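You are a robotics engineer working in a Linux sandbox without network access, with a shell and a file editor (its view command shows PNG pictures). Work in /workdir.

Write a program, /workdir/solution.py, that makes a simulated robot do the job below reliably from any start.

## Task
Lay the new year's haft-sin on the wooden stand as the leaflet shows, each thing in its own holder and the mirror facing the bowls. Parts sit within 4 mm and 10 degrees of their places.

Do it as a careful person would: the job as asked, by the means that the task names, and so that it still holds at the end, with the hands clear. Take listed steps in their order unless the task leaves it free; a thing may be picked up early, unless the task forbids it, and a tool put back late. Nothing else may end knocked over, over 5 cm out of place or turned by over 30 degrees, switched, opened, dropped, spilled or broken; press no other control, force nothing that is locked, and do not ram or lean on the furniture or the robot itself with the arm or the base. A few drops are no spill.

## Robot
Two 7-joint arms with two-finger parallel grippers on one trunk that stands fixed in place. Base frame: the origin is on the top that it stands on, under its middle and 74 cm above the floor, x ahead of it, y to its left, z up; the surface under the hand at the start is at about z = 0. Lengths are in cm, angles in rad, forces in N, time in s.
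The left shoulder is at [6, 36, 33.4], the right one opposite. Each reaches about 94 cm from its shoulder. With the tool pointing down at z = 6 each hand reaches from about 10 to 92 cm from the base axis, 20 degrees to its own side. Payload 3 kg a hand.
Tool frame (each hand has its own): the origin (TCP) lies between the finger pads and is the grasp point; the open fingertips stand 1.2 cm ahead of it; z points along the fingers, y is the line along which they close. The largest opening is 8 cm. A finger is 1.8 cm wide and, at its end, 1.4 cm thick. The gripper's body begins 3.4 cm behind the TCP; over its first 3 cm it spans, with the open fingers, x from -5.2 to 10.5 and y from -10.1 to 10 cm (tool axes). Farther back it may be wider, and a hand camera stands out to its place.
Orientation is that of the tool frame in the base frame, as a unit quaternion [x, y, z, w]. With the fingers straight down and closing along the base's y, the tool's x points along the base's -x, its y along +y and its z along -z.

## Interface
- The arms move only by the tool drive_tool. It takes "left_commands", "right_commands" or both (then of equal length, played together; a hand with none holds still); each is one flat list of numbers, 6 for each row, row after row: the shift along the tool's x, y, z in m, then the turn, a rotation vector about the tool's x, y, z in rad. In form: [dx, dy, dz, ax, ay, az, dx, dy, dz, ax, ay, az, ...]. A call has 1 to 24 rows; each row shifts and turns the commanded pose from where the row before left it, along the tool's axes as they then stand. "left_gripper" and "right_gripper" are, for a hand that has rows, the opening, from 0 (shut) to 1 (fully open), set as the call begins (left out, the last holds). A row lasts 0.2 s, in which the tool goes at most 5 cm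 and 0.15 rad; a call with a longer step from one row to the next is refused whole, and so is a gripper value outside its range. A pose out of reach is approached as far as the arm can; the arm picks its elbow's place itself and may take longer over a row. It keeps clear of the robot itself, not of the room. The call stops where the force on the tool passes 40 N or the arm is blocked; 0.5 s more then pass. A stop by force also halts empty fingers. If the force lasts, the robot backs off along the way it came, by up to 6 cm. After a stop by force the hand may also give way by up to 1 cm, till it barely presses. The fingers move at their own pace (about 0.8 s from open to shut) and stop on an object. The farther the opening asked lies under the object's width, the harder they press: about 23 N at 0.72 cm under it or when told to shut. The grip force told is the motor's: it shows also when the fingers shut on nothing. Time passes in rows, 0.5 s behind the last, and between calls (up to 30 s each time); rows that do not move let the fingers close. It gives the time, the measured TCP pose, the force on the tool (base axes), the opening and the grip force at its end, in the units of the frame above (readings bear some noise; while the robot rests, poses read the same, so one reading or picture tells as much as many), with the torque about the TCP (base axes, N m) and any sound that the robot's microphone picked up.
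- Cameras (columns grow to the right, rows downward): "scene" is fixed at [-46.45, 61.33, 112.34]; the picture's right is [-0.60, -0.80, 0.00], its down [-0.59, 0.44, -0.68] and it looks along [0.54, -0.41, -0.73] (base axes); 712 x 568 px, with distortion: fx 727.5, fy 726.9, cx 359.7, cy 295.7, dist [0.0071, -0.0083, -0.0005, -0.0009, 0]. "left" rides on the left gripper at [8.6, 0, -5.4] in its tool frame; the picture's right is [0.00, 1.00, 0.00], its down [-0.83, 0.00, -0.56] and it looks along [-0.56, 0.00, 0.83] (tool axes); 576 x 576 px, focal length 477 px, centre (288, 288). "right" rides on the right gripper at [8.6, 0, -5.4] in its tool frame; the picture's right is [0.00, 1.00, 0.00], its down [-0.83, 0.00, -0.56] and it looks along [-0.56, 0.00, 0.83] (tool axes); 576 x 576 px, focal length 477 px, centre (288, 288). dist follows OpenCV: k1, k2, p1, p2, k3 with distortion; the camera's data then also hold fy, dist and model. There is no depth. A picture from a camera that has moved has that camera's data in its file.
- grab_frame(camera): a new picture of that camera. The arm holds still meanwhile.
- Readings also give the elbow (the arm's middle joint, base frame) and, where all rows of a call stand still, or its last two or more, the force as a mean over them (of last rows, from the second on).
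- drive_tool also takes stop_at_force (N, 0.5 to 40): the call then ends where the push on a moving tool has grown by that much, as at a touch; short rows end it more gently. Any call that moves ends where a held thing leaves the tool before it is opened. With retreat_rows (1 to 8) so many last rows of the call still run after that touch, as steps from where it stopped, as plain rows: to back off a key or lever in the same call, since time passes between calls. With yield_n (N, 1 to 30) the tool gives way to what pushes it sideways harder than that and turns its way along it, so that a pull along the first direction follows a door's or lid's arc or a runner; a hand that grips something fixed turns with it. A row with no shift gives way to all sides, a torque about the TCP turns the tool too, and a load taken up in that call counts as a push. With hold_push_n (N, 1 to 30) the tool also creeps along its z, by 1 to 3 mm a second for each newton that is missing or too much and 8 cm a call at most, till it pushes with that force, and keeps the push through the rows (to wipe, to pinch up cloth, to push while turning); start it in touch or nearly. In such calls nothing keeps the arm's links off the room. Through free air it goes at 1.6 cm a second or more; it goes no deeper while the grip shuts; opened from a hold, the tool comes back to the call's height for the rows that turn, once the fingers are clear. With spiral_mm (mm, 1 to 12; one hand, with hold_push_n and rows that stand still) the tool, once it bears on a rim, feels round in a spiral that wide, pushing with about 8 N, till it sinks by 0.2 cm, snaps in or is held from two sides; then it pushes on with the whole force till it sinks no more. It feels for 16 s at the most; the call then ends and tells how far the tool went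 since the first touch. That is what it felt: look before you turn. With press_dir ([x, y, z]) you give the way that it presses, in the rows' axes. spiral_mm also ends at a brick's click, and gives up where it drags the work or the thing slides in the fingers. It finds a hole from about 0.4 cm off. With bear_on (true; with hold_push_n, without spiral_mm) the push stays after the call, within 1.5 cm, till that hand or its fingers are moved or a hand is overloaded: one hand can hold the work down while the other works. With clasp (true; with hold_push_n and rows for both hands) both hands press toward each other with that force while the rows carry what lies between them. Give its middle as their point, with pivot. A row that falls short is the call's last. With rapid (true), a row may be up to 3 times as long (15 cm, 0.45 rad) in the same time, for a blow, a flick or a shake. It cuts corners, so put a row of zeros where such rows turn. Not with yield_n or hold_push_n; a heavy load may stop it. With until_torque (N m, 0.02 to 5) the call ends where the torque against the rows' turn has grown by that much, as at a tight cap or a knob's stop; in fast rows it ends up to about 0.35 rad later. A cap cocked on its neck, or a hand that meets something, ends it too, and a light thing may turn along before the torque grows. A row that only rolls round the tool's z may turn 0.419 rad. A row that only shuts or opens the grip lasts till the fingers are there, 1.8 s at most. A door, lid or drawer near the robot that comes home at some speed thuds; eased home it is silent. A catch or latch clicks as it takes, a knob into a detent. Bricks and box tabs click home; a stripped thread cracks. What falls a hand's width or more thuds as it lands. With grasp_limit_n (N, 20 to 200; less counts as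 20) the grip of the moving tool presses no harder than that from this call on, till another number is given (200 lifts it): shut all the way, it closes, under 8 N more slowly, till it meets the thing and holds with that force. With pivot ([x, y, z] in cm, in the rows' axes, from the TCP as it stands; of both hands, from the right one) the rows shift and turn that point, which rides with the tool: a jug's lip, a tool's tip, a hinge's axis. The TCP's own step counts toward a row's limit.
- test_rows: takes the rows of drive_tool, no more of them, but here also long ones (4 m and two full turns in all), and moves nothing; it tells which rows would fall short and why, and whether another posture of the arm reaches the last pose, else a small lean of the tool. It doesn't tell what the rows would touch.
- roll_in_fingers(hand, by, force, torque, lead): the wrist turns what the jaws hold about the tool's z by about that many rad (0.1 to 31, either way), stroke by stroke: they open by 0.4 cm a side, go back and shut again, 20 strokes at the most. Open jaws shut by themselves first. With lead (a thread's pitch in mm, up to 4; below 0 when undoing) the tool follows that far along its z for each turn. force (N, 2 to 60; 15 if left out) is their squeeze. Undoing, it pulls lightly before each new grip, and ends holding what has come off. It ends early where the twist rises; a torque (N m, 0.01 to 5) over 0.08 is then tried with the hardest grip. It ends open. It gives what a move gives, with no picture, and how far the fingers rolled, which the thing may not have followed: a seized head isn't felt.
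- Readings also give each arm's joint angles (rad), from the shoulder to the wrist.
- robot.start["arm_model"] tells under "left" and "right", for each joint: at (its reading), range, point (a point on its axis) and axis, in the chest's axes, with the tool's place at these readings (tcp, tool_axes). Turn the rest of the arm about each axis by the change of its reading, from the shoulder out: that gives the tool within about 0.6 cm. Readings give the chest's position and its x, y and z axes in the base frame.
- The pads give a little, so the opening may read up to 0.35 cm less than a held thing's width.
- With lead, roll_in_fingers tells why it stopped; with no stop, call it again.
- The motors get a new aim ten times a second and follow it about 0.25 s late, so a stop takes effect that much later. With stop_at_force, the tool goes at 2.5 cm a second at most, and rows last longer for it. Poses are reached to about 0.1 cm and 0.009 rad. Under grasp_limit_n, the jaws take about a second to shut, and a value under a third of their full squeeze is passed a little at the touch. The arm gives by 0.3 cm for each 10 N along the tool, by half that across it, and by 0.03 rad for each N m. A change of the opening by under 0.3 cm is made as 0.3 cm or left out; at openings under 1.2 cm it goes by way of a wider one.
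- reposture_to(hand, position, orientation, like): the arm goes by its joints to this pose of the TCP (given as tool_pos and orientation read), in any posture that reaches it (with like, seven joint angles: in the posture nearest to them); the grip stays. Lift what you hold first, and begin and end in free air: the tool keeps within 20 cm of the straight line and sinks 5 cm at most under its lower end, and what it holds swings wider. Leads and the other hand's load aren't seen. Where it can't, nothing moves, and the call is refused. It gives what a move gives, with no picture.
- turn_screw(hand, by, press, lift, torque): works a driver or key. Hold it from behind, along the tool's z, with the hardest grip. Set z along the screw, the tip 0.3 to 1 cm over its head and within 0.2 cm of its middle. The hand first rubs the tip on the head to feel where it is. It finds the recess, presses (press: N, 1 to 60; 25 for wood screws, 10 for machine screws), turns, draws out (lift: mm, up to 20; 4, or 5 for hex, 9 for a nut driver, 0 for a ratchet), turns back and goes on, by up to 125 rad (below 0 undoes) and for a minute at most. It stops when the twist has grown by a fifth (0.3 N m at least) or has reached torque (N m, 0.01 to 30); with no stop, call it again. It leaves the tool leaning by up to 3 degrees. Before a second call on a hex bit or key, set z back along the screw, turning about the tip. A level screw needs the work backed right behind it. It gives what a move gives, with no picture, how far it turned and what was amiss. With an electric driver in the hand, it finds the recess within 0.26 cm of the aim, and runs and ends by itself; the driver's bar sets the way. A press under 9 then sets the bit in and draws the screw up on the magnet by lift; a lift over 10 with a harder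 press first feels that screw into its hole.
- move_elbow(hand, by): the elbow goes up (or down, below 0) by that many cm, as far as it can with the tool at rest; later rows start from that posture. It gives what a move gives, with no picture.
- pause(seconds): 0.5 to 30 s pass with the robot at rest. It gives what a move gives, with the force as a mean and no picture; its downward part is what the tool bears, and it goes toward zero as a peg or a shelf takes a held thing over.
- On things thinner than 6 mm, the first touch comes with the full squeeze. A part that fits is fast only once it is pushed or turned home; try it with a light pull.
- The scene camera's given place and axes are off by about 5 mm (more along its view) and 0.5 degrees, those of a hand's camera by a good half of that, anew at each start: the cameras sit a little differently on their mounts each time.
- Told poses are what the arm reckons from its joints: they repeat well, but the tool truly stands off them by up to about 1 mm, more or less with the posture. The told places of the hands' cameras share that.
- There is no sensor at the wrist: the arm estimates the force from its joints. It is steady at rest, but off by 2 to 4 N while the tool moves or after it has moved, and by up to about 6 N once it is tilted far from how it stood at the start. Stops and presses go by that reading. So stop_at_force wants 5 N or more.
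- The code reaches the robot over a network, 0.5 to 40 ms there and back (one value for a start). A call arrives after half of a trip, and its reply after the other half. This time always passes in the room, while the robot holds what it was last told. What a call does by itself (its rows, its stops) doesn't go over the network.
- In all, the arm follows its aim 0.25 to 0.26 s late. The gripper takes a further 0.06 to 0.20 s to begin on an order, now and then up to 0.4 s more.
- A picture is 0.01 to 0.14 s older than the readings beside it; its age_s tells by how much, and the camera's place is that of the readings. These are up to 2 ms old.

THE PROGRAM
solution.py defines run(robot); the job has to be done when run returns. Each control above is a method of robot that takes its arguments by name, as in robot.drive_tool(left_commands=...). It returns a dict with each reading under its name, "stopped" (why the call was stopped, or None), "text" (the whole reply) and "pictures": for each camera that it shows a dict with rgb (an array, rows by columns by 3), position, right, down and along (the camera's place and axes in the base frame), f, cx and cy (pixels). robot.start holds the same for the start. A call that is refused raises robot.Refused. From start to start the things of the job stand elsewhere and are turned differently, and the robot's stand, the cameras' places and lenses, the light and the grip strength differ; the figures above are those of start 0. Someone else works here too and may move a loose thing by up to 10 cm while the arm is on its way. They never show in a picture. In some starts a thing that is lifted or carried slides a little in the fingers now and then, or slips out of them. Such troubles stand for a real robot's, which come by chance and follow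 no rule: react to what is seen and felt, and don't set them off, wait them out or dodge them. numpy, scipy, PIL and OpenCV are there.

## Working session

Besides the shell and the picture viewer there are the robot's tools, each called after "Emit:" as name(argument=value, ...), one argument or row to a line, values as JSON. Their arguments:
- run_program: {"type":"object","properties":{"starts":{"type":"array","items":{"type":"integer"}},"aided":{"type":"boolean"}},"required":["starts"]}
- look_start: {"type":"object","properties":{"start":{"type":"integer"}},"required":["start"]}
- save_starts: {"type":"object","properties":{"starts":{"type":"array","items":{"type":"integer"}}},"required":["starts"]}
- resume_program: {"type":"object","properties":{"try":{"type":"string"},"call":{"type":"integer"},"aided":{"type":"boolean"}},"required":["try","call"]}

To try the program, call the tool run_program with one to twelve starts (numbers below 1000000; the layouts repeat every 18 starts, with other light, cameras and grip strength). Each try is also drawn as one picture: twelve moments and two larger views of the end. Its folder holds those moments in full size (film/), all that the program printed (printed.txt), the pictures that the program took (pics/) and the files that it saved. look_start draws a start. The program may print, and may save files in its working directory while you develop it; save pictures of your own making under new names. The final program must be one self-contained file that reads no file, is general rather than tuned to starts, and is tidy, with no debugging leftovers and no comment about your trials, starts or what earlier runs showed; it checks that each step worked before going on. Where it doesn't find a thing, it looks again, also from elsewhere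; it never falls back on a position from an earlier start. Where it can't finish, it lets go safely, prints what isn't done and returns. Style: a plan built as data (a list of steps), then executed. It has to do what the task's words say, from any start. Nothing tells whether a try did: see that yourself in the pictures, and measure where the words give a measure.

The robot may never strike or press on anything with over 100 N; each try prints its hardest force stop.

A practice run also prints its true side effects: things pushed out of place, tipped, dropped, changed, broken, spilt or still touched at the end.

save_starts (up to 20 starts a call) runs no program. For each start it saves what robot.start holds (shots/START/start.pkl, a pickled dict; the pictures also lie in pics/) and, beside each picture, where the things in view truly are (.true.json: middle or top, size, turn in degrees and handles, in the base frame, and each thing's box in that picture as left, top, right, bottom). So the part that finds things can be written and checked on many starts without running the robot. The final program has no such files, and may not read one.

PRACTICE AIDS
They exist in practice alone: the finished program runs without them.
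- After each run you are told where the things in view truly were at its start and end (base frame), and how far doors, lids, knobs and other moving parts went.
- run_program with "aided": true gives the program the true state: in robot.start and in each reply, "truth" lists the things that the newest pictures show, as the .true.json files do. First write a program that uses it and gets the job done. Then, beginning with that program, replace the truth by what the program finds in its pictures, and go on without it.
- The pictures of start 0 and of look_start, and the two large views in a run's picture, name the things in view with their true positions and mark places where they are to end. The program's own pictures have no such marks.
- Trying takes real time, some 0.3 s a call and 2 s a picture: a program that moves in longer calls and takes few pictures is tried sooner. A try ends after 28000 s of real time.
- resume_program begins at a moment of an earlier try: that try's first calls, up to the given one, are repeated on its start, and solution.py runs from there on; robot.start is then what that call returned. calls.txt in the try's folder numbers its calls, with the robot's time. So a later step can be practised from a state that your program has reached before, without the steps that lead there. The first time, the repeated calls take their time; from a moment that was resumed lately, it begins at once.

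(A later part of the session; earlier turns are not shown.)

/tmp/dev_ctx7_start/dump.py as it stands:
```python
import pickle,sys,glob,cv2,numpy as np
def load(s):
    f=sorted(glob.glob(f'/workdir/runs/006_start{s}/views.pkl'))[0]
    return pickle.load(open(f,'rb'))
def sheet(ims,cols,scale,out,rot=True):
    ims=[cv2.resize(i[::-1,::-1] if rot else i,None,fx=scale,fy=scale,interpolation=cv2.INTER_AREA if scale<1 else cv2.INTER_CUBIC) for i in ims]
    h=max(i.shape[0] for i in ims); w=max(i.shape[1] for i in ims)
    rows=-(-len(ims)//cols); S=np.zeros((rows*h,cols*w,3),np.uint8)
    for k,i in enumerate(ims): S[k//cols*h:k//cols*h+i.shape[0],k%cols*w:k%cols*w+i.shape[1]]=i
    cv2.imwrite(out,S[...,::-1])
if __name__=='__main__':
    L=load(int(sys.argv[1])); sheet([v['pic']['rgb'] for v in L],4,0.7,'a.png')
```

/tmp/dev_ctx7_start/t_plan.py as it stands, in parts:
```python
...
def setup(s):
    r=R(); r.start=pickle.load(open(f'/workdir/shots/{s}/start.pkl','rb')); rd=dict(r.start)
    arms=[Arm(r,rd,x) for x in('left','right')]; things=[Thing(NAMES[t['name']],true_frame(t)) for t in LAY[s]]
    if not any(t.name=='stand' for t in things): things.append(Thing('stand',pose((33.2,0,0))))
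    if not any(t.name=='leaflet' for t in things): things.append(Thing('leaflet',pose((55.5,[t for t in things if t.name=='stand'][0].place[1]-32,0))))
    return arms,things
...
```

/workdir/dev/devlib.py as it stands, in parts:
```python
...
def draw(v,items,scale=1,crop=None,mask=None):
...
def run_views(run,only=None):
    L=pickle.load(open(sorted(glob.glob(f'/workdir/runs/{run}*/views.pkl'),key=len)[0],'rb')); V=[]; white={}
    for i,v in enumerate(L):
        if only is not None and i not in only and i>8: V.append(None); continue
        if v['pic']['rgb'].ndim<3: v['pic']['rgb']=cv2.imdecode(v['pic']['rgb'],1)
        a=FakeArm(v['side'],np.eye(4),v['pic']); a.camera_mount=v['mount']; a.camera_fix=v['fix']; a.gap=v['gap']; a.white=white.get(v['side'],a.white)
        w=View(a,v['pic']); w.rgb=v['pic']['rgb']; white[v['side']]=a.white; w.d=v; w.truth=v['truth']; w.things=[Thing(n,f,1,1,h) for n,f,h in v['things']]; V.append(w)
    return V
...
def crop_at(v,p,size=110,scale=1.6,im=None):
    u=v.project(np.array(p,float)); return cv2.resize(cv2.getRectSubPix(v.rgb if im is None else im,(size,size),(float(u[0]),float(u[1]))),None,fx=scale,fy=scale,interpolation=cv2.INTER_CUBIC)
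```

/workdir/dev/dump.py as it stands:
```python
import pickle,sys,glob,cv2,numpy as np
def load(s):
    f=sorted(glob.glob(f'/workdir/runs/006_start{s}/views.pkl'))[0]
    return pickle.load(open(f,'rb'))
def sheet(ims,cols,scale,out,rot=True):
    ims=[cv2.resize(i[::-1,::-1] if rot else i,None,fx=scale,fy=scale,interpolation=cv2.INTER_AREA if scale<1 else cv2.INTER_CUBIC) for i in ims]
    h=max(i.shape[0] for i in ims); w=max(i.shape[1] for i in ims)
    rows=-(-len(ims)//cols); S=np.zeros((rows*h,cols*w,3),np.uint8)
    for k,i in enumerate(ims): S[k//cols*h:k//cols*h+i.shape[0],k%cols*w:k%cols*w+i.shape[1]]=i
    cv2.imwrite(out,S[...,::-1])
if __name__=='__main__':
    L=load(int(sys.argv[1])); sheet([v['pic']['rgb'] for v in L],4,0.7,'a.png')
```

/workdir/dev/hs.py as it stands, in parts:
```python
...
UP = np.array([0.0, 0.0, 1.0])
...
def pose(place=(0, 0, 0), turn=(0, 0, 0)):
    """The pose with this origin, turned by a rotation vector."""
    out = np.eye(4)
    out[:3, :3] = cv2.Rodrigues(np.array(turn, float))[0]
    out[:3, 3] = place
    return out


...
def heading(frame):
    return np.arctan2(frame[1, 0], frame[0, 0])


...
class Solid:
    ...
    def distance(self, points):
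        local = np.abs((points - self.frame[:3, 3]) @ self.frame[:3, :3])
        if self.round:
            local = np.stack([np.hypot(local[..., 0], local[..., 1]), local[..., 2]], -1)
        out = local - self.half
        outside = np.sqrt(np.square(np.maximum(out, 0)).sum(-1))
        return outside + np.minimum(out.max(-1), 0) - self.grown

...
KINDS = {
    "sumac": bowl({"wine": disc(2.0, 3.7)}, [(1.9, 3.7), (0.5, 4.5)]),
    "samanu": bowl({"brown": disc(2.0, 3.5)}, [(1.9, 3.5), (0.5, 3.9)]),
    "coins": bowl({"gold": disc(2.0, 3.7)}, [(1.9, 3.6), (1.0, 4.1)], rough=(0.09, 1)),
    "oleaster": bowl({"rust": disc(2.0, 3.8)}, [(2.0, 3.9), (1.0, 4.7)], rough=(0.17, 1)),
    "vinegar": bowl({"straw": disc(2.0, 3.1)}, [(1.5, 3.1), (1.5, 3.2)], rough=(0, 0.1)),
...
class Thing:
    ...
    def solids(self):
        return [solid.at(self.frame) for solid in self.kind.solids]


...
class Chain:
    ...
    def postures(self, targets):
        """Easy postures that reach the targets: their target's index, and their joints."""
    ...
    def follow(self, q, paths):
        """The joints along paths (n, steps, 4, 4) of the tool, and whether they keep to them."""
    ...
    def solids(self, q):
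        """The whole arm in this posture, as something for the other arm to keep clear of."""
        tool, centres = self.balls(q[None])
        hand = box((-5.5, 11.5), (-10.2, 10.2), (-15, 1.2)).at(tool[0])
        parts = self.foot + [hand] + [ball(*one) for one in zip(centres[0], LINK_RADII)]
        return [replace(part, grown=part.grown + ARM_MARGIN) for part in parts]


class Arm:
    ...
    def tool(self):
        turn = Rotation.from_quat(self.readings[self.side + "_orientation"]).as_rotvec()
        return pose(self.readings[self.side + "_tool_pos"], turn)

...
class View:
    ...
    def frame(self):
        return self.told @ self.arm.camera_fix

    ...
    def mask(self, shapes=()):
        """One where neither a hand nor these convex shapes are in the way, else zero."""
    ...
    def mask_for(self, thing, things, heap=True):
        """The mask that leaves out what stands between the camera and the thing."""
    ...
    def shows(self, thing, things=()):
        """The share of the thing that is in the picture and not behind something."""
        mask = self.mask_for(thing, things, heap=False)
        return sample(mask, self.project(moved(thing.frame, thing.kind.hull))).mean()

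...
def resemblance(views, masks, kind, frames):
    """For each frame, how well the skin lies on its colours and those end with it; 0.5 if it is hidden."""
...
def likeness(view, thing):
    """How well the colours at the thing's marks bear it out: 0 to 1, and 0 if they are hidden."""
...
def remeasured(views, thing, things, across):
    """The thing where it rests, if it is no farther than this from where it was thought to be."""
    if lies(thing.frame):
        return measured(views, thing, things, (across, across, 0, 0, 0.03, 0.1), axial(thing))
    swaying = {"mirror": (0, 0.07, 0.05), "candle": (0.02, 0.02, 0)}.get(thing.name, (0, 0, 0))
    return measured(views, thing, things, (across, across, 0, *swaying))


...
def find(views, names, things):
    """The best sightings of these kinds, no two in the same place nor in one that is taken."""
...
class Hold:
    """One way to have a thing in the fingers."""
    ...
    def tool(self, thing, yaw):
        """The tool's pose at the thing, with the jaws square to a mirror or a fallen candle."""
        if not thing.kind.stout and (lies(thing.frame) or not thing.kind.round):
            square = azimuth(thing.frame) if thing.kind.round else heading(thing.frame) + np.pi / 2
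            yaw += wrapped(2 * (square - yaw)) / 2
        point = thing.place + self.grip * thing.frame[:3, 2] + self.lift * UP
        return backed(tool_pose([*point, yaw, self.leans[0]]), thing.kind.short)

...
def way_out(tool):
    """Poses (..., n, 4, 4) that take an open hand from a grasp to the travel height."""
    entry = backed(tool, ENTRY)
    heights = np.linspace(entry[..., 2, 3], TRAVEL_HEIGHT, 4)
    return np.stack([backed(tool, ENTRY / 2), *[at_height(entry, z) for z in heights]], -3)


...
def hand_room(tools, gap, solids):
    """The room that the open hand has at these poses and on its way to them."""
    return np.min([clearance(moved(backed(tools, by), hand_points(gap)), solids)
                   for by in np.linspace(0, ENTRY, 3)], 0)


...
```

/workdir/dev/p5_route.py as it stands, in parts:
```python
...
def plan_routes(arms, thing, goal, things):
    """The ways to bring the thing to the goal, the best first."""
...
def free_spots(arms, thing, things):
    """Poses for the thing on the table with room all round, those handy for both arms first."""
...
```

```bash
cd /workdir/dev; export OMP_NUM_THREADS=1 OPENBLAS_NUM_THREADS=1; cat t_why.py; timeout 500 python t_park.py "[None]" "[8,9]"
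```

```text
from t_plan import *
def state(s,name):
    arms,things=setup(s); stand=[t for t in things if t.name=='stand'][0]
    for step in PLAN:
        c=[t for t in things if t.name==step['thing'] and not t.holder]
        if not c: continue
        h=HOLDERS[step['holder']]; goal=stand.frame@pose((h.x,h.y,STAND_TOP)); th=min(c,key=lambda t:np.linalg.norm(t.place-goal[:3,3]))
        if th.name==name: return arms,things,th,goal
        th.frame=goal; th.holder=step['holder']
def why(s,name,leans):
    arms,things,th,goal=state(s,name)
    low=[TABLE]+[x for o in things if o is not th for x in o.solids()]; standing=WALL+MAST+low; k=th.kind
    print('==',s,name,th.place,goal[:3,3])
    for lean in leans:
        yaws=np.arange(-180,180,6); tools=np.array([grasp_pose(th.frame,k,y*DEG,lean*DEG) for y in yaws])
        room=np.min([clearance(moved(backed(tools,by),hand_points(k.width+PLAY)),standing) for by in np.linspace(0,ENTRY,4)],0)
        u=np.flatnonzero(room>HAND_ROOM); line=f'{lean}: hand {len(u)} '
        for arm,idle in zip(arms,arms[::-1]):
            if not len(u): continue
            i,q=arm.chain.postures(tools[u])
            if not len(q): line+=f'[{arm.side[0]} -] '; continue
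            sol=MAST+idle.chain.solids(PARKED),WALL,low
            own,w=arm.chain.room(q,*sol); up,ok=arm.chain.follow(q,way_out(tools[u][i])); o2,w2=arm.chain.room(up,*sol)
            lc=np.minimum(own+2,w); lu=np.where(ok,np.minimum(o2+2,w2).min(1),-9)
            b=np.argmax(lc); c=np.argmax(np.minimum(lc,lu))
            line+=f'[{arm.side[0]} ik {len(q)} best own {own[b]:.1f} w {w[b]:.1f}@{yaws[u][i[b]]} (up {lu[b]:.1f}) with up {min(lc[c],lu[c]):.1f}@{yaws[u][i[c]]}] '
        print(line)
if __name__=='__main__':
    for a in sys.argv[1:]:
        s,n=a.split(':'); why(int(s),n,(48,36,24,12,0,-12,-24,-36,-48,-60,-70))
None 58s mean cost 7.36 9:yell(3,-22)**FAIL33s
```

```bash
cd /workdir/dev; export OMP_NUM_THREADS=1 OPENBLAS_NUM_THREADS=1; python - <<'EOF'
from devlib import *
V=run_views('024_start7',[42,43,68,69])
ims=[]
for i in (42,43,68,69):
    v=V[i]; f=[f for f in v.d['fits'] if f[1]=='wheatgrass'][-1]
    t=[t for t in v.truth if 'wheat' in t['name']]; print(t)
    c=f[3][:3,3]+2*UP
    size=320 if i%2==0 else 200
    ims+= [crop_at(v,c,size,480/size), crop_at(v,c,size,480/size,draw(v,[(f[3],KINDS['wheatgrass'])]))]
sheet(ims,4,1,'a.png')
EOF
```

```text
[{'name': 'wheatgrass bowl', 'centre': [34.2, 5.0, 10.1], 'size': [5.6, 5.6, 8.8], 'yaw': 50.0, 'tilt': 3, 'foot_top_z': [5.5, 14.7]}]
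[{'name': 'wheatgrass bowl', 'centre': [34.2, 5.0, 10.1], 'size': [5.6, 5.6, 8.8], 'yaw': 50.0, 'tilt': 3, 'foot_top_z': [5.5, 14.7]}]
[{'name': 'wheatgrass bowl', 'centre': [34.1, 5.0, 9.6], 'size': [5.6, 5.6, 8.8], 'yaw': 73.0, 'tilt': 2, 'foot_top_z': [5.1, 14.2]}]
[{'name': 'wheatgrass bowl', 'centre': [34.1, 5.0, 9.6], 'size': [5.6, 5.6, 8.8], 'yaw': 73.0, 'tilt': 2, 'foot_top_z': [5.1, 14.2]}]
```

View /workdir/dev/a.png

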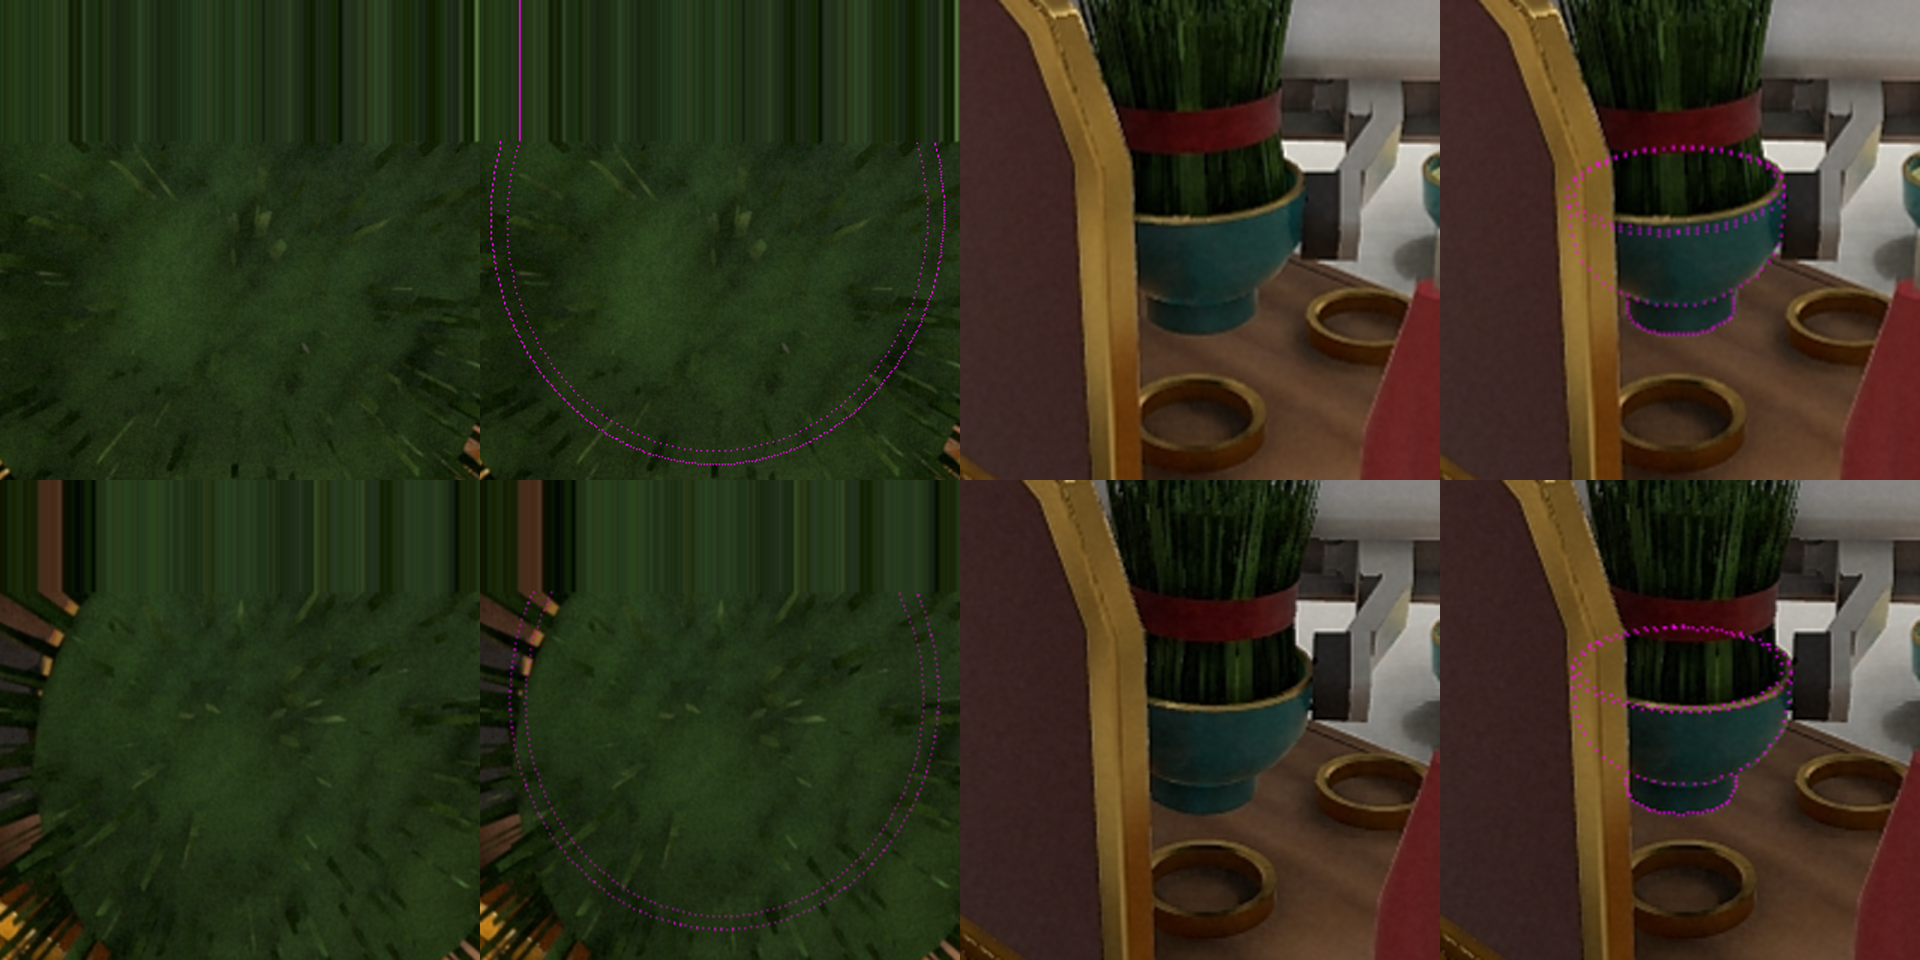

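```bash
cd /workdir/dev; export OMP_NUM_THREADS=1 OPENBLAS_NUM_THREADS=1; cat > t_why.py <<'EOF'
from t_plan import *
def state(s,name):
    if '_' in s:
        arms,_=setup(0); L=pickle.load(open(f'/workdir/runs/{s}/views.pkl','rb')); things=[Thing(n,f,1,1,h) for n,f,h in L[-1]['things']]
    else: arms,things=setup(int(s))
    stand=[t for t in things if t.name=='stand'][0]
    for step in PLAN:
        c=[t for t in things if t.name==step['thing'] and not t.holder]
        if not c: continue
        h=HOLDERS[step['holder']]; goal=stand.frame@pose((h.x,h.y,STAND_TOP)); th=min(c,key=lambda t:np.linalg.norm(t.place-goal[:3,3]))
        if th.name==name: return arms,things,th,goal
        th.frame=goal; th.holder=step['holder']
def why(s,name,leans):
    arms,things,th,goal=state(s,name)
    low=[TABLE]+[x for o in things if o is not th for x in o.solids()]; standing=WALL+MAST+low; k=th.kind
    print('==',s,name,th.place,goal[:3,3],[(t.name,t.place,round(heading(t.frame)/DEG)) for t in things if t is not th and min(s.distance(th.middle) for s in t.solids())<12])
    for lean in leans:
        hold=Hold(0,None,(lean*DEG,)*2,k.grip,k.width+PLAY)
        yaws=np.arange(-180,180,4); tools=np.array([hold.tool(th,y*DEG) for y in yaws])
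        room=hand_room(tools,hold.gap,standing)
        u=np.flatnonzero(room>HAND_ROOM); line=f'{lean}: hand {len(u)} max {room.max():.2f}@{yaws[room.argmax()]} '
        for arm,idle in zip(arms,arms[::-1]):
            if not len(u): continue
            i,q=arm.chain.postures(tools[u])
            if not len(q): line+=f'[{arm.side[0]} -] '; continue
            sol=MAST+idle.chain.solids(PARKED),WALL,low
            own,w=arm.chain.room(q,*sol); up,ok=arm.chain.follow(q,way_out(tools[u][i])); o2,w2=arm.chain.room(up,*sol)
            lc=np.minimum(own+2,w); lu=np.where(ok,np.minimum(o2+2,w2).min(1),-9)
            b=np.argmax(lc); c=np.argmax(np.minimum(lc,lu))
            line+=f'[{arm.side[0]} ik {len(q)} best own {own[b]:.1f} w {w[b]:.1f}@{yaws[u][i[b]]} (up {lu[b]:.1f}) with up {min(lc[c],lu[c]):.1f}@{yaws[u][i[c]]}] '
        print(line)
if __name__=='__main__':
    for a in sys.argv[1:]:
        s,n=a.split(':'); why(s,n,(48,36,24,12,0,-12,-24,-36,-48,-60,-70))
EOF
python t_why.py "024_start8:yellow egg" "8:yellow egg" "024_start9:yellow egg"
```

```text
== 024_start8 yellow egg [ 50.45 -42.06   0.  ] [ 35.06 -36.55   1.8 ] [('stand', array([ 33.25, -20.05,   0.  ]), 0), ('leaflet', array([ 55.88, -45.35,   0.  ]), 1), ('egg rest', array([ 43.04, -51.58,   0.  ]), 0), ('vinegar', array([ 50.17, -37.23,   0.  ]), 0)]
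48: hand 0 max -1.17@-64 
36: hand 0 max -0.29@56 
24: hand 0 max -0.22@-48 
12: hand 0 max -0.15@-44 
0: hand 0 max -0.30@-40 
-12: hand 0 max -0.15@136 
-24: hand 0 max -0.22@132 
-36: hand 0 max -0.29@-124 
-48: hand 0 max -0.31@-128 
-60: hand 0 max -0.43@-128 
-70: hand 0 max -0.67@-128 
== 8 yellow egg [ 50.9 -47.3   0. ] [ 35.  -36.5   1.8] [('vinegar', array([ 50.1, -37.2,   0. ]), 0), ('egg rest', array([ 43. , -51.5,   0. ]), 0), ('leaflet', array([ 55.96, -45.44,   0.  ]), 2), ('stand', array([ 33.2, -20. ,   0. ]), 0)]
48: hand 0 max -1.17@-60 
36: hand 5 max 0.49@-20 [l -] [r ik 9 best own 6.0 w 6.0@20 (up 6.0) with up 6.0@20] 
24: hand 22 max 1.55@-20 [l -] [r ik 64 best own 6.0 w 6.0@44 (up 6.0) with up 6.0@44] 
12: hand 20 max 1.68@-16 [l -] [r ik 63 best own 6.0 w 6.0@40 (up 6.0) with up 6.0@40] 
0: hand 18 max 1.63@0 [l -] [r ik 18 best own 6.0 w 6.0@-16 (up 6.0) with up 6.0@-16] 
-12: hand 6 max 0.63@-144 [l -] [r ik 18 best own 6.0 w 6.0@144 (up 6.0) with up 6.0@144] 
-24: hand 22 max 1.55@-180 [l -] [r ik 62 best own 6.0 w 6.0@-136 (up 6.0) with up 6.0@-136] 
-36: hand 22 max 1.46@-172 [l -] [r ik 43 best own 6.0 w 6.0@-136 (up 6.0) with up 6.0@-136] 
-48: hand 4 max 0.77@-140 [l -] [r ik 8 best own 6.0 w 6.0@-132 (up 6.0) with up 6.0@-132] 
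-60: hand 0 max 0.11@136 
-70: hand 0 max -0.63@-176 
== 024_start9 yellow egg [  2.49 -21.9    0.  ] [35.02 -6.5   1.8 ] []
48: hand 0 max -1.17@-180 
36: hand 83 max 1.09@-180 [l ik 129 best own 0.9 w 4.3@-108 (up 0.6) with up 0.6@-100] [r ik 77 best own -0.0 w 6.0@-68 (up 1.1) with up 1.3@-64] 
24: hand 90 max 1.55@-180 [l ik 163 best own 0.1 w 6.0@-100 (up -9.0) with up 0.5@-136] [r ik 72 best own -0.1 w 6.0@-112 (up -9.0) with up -9.0@-148] 
12: hand 90 max 1.68@-180 [l ik 120 best own -1.7 w 6.0@-132 (up -1.8) with up -1.8@-128] [r ik 108 best own -1.1 w 6.0@-92 (up -9.0) with up -9.0@-108] 
0: hand 90 max 1.85@-180 [l ik 102 best own -2.9 w 6.0@64 (up -9.0) with up -1.0@52] [r ik 172 best own -2.1 w 6.0@-128 (up -9.0) with up -9.0@-24] 
-12: hand 90 max 1.68@-180 [l ik 105 best own -0.7 w 6.0@56 (up -2.1) with up 0.3@48] [r ik 101 best own -0.7 w 6.0@56 (up -9.0) with up -9.0@104] 
-24: hand 90 max 1.55@-180 [l ik 142 best own -0.3 w 6.0@56 (up -0.8) with up 1.1@48] [r ik 45 best own -0.3 w 6.0@56 (up -9.0) with up -9.0@168] 
-36: hand 90 max 1.46@-180 [l ik 138 best own 0.1 w 3.6@64 (up -9.0) with up 1.1@48] [r ik 50 best own -0.8 w 6.0@108 (up 0.1) with up 1.1@112] 
-48: hand 85 max 1.43@-180 [l ik 107 best own 0.1 w 6.0@116 (up -9.0) with up 1.8@76] [r ik 61 best own 0.5 w 6.0@76 (up 0.1) with up 1.9@116] 
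-60: hand 65 max 0.52@-180 [l ik 59 best own -1.3 w 2.2@44 (up 2.5) with up 0.7@44] [r ik 35 best own -1.3 w 2.2@44 (up 2.5) with up 0.7@44] 
-70: hand 0 max -0.63@-180 
```

```bash
cd /workdir/dev; export OMP_NUM_THREADS=1 OPENBLAS_NUM_THREADS=1; python - <<'EOF'
from t_why import *
L=pickle.load(open('/workdir/runs/024_start8/views.pkl','rb'))
last=None
for i,v in enumerate(L):
    p=[f[:3,3] for n,f,h in v['things'] if n=='yellow egg']
    if p and (last is None or np.abs(p[0]-last).max()>.1): print(i,p[0]); last=p[0]
print(open('/workdir/runs/024_start8/trace.txt').readline()[:300])
arms,things,th,goal=state('024_start9','yellow egg')
for spot in free_spots(arms,th,things):
    t0=time.process_time(); rs=plan_routes(arms,th,spot,things); print(spot[:2,3],len(rs),rs and (rs[0].arm.side,rs[0].cost,rs[0].carry[0]),time.process_time()-t0)
EOF
diff /tmp/dev_ctx7_start/p5_route.py p5_route.py | head -0; sed -n '/^def routes_with/,/^def varied/p' /tmp/dev_ctx7_start/p5_route.py
```

```text
15 [ 51.07 -47.4    0.  ]
16 [ 50.44 -42.13   0.  ]
survey t 101.9 views 15 [('garlic', np.float64(0.7)), ('sumac', np.float64(0.65))] missing [] [ 33.25 -20.05   0.     0.     0.     0.05] [ 0.03  0.06 -0.14 -0.05 -0.06 -0.3 ] [-0.24 -0.2   0.15  0.17 -0.11  0.1 ]

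[54.  6.] 0 [] 3.5567798070000003
[63.  9.] 0 [] 3.401526348
[ 21. -21.] 0 [] 3.249185464
[ 27. -33.] 0 [] 2.8712566919999993
[63. 21.] 0 [] 3.379124591000002
[ 36. -39.] 0 [] 3.0424161769999998
[ 12. -18.] 0 [] 2.615832287
[42. 42.] 0 [] 3.1619772939999997
def routes_with(arm, picks, places, load, solids, heights):
    """The routes that one arm has between roomy stances."""
    chain = arm.chain
    picks, pick_q, pick_cost = footholds(arm, *picks, solids)
    if not np.isfinite(pick_cost).any():
        return []
    places, place_q, place_cost = footholds(arm, *places, solids)
    costs = pick_cost[:, None] + place_cost + 0.3 * np.abs(pick_q[:, None] - place_q).sum(2)
    order = np.argsort(costs, None)[:np.isfinite(costs).sum()]
    for batch in range(0, min(len(order), 240), 40):
        i, j = np.tile(np.unravel_index(order[batch:batch + 40], costs.shape), 2)
        starts, ends = picks[i], places[j]
        turn = wrapped(ends[:, 3] - starts[:, 3])
        ends[:, 3] = starts[:, 3] + turn - 2 * np.pi * np.sign(turn) * (np.arange(len(i)) >= len(i) / 2)
        carry = carries(arm, starts, ends, load, heights)
        grasp, release = tool_pose(starts)[:, None], tool_pose(ends)[:, None]
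        rising, rises = chain.follow(pick_q[i], way_out(grasp[:, 0]))
        onward = np.concatenate([tool_pose(carry), release, way_out(release[:, 0])], 1)
        carrying, arrives = chain.follow(pick_q[i], onward)
        q = np.concatenate([rising, carrying], 1)
        good = np.flatnonzero(rises & arrives & (carry[:, 0, 2] < TRAVEL_HEIGHT + 5))
        if len(good):
            cost = (costs[i, j][good] + 2 * chain.strain(q[good]).max(1) + 0.15 * carry[good, 0, 2]
                    + crowding(*chain.room(q[good], *solids)).max(1))
            path = np.concatenate([way_out(grasp[:, 0])[:, -4::-1], grasp, onward[:, :-3], onward[:, -1:]], 1)
            found = [Route(arm, rising[k, -1], carry[k], path[k], c) for k, c in zip(good, cost) if c < np.inf]
            if found:
                return found
    return []


def holds(thing, goal):
    """Ways to hold a thing, the plainest first: cost, then yaws and lean at it and at the goal.

    A fallen thing is stood up by a change of the lean on the way.
    """
    kind = thing.kind
    yaws = [jaw_yaw(frame, kind) for frame in (thing.frame, goal)]
    righting = tilt(thing.frame) if lies(thing.frame) and not lies(goal) else 0.0
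    found = []
    for lean in RIGHTING_LEANS if righting else np.array(kind.leans) * DEG:
        for half in (0.0,) if yaws[0] is None else (0.0, np.pi):
            first, last = (ALL_YAWS if yaw is None else [yaw + half] for yaw in yaws)
            leans = np.array([lean, lean + righting * np.cos(half)])
            if -95 * DEG < leans[1] < 60 * DEG:
                cost = LEAN_COST * (np.abs(leans - kind.leans[0] * DEG) + np.maximum(leans, 0)).max()
                found.append((cost, first, leans[0], last, leans[1]))
    return sorted(found, key=lambda hold: hold[0])


def plan_routes(arms, thing, goal, things):
    """The ways to bring the thing to the goal, the best first."""
    kind, routes = thing.kind, []
    low = [TABLE] + [solid for other in things if other is not thing for solid in other.solids()]
    standing = WALL + MAST + low
    heights = skyline(standing + [solid for arm in arms for solid in arm.chain.foot])
    for cost, pick_yaws, pick_lean, place_yaws, place_lean in holds(thing, goal):
        if routes and min(route.cost for route in routes) < 5 + cost:
            break
        frame = thing.frame if lies(thing.frame) else pose(thing.place, heading(thing.frame) * UP)
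        held = np.linalg.inv(grasp_pose(frame, kind, pick_yaws[0], pick_lean)) @ frame
        load = np.vstack([hand_points(kind.width)[::2], *[solid.at(held).filling() for solid in kind.solids]])
        picks = roomy_stances(frame, held, pick_yaws, pick_lean, kind.width + PLAY, standing)
        places = roomy_stances(goal, held, place_yaws, place_lean, kind.width + PLAY, standing)
        for arm, idle in zip(arms, arms[::-1]) if len(picks[0]) and len(places[0]) else ():
            solids = MAST + idle.chain.solids(PARKED), WALL, low
            routes += [replace(route, cost=route.cost + cost)
                       for route in routes_with(arm, picks, places, load, solids, heights)]
    return sorted(routes, key=lambda route: route.cost)


def varied(routes, count=6):
```

```bash
cd /workdir/dev; export OMP_NUM_THREADS=1 OPENBLAS_NUM_THREADS=1; python - <<'EOF'
from devlib import *
V=run_views('024_start8',[15,16]); v=V[15]
th=[t for t in v.things if t.name=='yellow egg'][0]
print('cam',v.frame[:3,3],'shows',v.shows(th,v.things))
s=remeasured([v],th,v.things,.5); print(s.place,s.quality,s.agreed)
f=find([v],['yellow egg'],[t for t in v.things if t is not th]); print([(x.place,x.quality,x.agreed) for x in f])
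im=draw(v,[(th.frame,th.kind)]+[(x.frame,x.kind) for x in f])
V2=run_views('024_start7',[131,132,133,134,135,136,137,138,139,140,141,142,143,144])
sheet([v.rgb,crop_at(v,th.middle,120,4.8),crop_at(v,th.middle,120,4.8,im)],3,1,'a.png')
EOF
sed -n '/^LAY coins/,$p' ../runs/024_start7/trace.txt | cut -c1-200 | grep -E "coins|touch" | head -20
```

```text
cam [43.58 22.54 35.55] shows 0.45042783
[ 51.02 -47.6    0.  ] 0.0 0.6190476190476191
[(array([ 50.44, -42.13,   0.  ]), np.float64(0.47487959173018046), np.float64(0.4230769230769231))]
LAY coins third front ring t 991.2 call 679
  route coins ('left', array([  22.63,  -35.34,   11.71, -120.  ,   36.  ]), array([  26.4 ,    4.96,   11.71, -308.  ,   36.  ]), np.float64(17.6), 3.4, 0.0) cpu 99
   v[126] pick coins q0.38 a0.45 change [-0.03  0.01  0.    0.    0.    0.  ] tilt 0.0 err [-0.   -0.03  0.  ] truetilt 0
  TROUBLE the coins is not under the hand t 1008.8 call 690
  SEARCH ('coins',) [ 22.63 -35.34   2.  ]
LAY coins third front ring t 1067.0 call 728
  route coins ('left', array([  22.6 ,  -35.33,   11.79, -120.  ,   36.  ]), array([  26.4 ,    4.96,   11.79, -308.  ,   36.  ]), np.float64(17.8), 3.4, 0.0) cpu 120
   v[137] pick coins q0.42 a0.46 change [ 0.01 -0.01  0.    0.    0.    0.  ] tilt 0.0 err [ 0.01 -0.04  0.  ] truetilt 0
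   v[138] sight_in_hand coins q0.07 a0.73 change [-0.35  0.02  0.16  0.2  -0.12 -0.  ] tilt 0.5 err [-0.09 -0.13  0.18] truetilt 0
   touch miss [ 0.02 -0.12  0.79] gap 5.47 True
   v[139, 140] sight_in_hand coins q0.14 a0.74 change [-0.31  0.03  0.15 -0.04  0.55  0.  ] tilt 1.2 err [-0.11 -0.08  0.22] truetilt 0
   v[139, 140] sight_in_hand coins q0.12 a0.74 change [-0.33  0.03  0.15 -0.08  0.32  0.  ] tilt 1.1 err [-0.11 -0.09  0.23] truetilt 0
   touch miss [0.04 0.09 0.84] gap 5.46 True
   v[141] sits coins q0.41 a0.57 change [ 0.23  0.2   0.   -0.73  0.23 -0.  ] tilt 0.8 err [0.12 0.15 0.  ] truetilt 0
  sits False coins off [0.23 0.2  0.  ] tilt 0.8 q0.41
   v[142, 143, 144] sits coins q1.00 a0.81 change [-0.17 -0.18  0.2   1.23 -0.17 -0.  ] tilt 0.5 err [-0.05 -0.03  0.2 ] truetilt 0
  sits True coins off [0.05 0.01 0.2 ] tilt 0.5 q1.00
   v[145, 146, 147, 148] sits coins q0.99 a0.69 change [ 0.14  0.02  0.   -0.65 -2.75  0.  ] tilt 2.8 err [ 0.04 -0.03  0.  ] truetilt 0
  sits True coins off [0.14 0.02 0.  ] tilt 2.8 q0.99
```

View /workdir/dev/a.png

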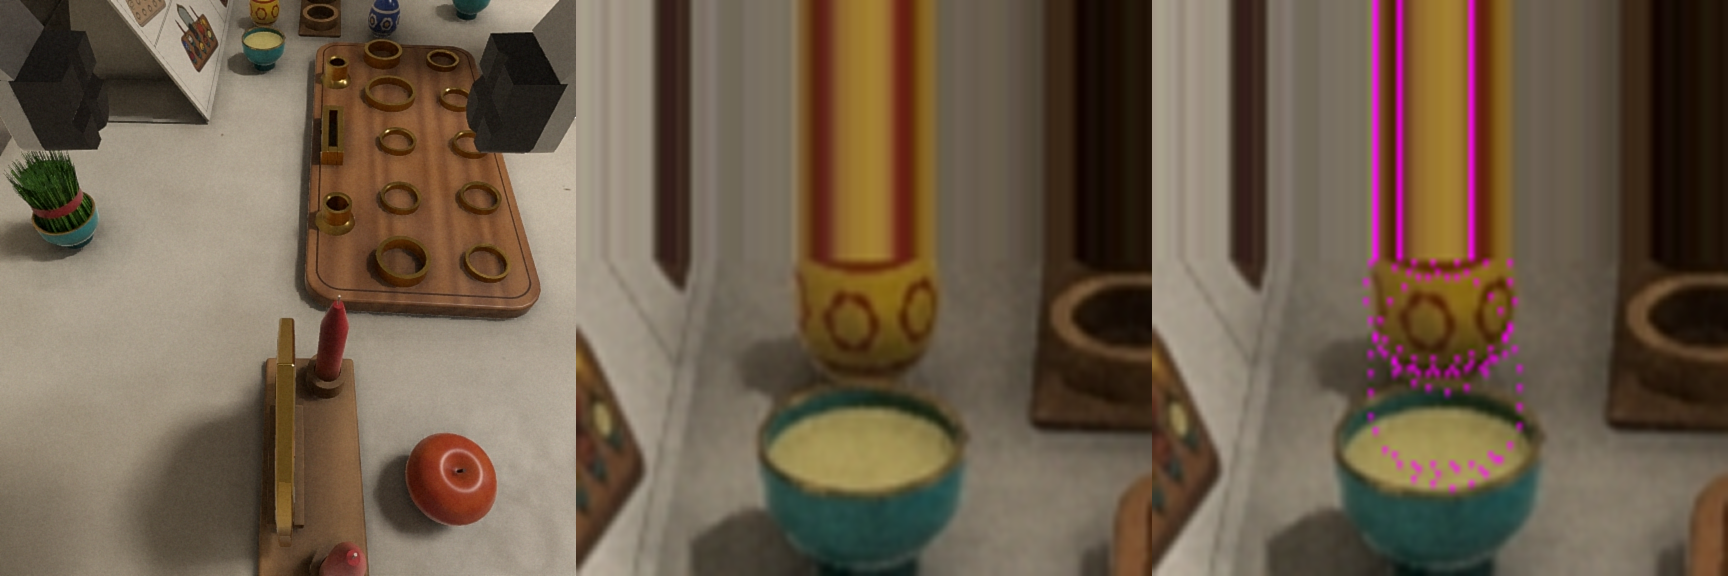

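```bash
cd /workdir/dev; export OMP_NUM_THREADS=1 OPENBLAS_NUM_THREADS=1; python - <<'EOF'
from devlib import *
idx=[137,138,139,140,141]
V=run_views('024_start7',idx); ims=[]
for i in idx[:2]+idx[3:]:
    v=V[i]; f=[f for f in v.d['fits'] if f[1]=='coins'][-1]; th=Thing('coins',f[3])
    m=v.mask_for(th,[t for t in v.things if t.name!='coins'])
    print(i,likeness(v,th),resemblance([v],[v.mask()],th.kind,th.frame))
    ims+=[v.rgb,draw(v,[(f[3],th.kind)],mask=m)]
sheet(ims,4,.8,'a.png')
EOF
```

```text
137 0.63600266 0.6789752389177396
138 0.07083333 0.7098187036531993
140 0.8367188 0.7919198193256549
141 0.5034831 0.6487979243210751
```

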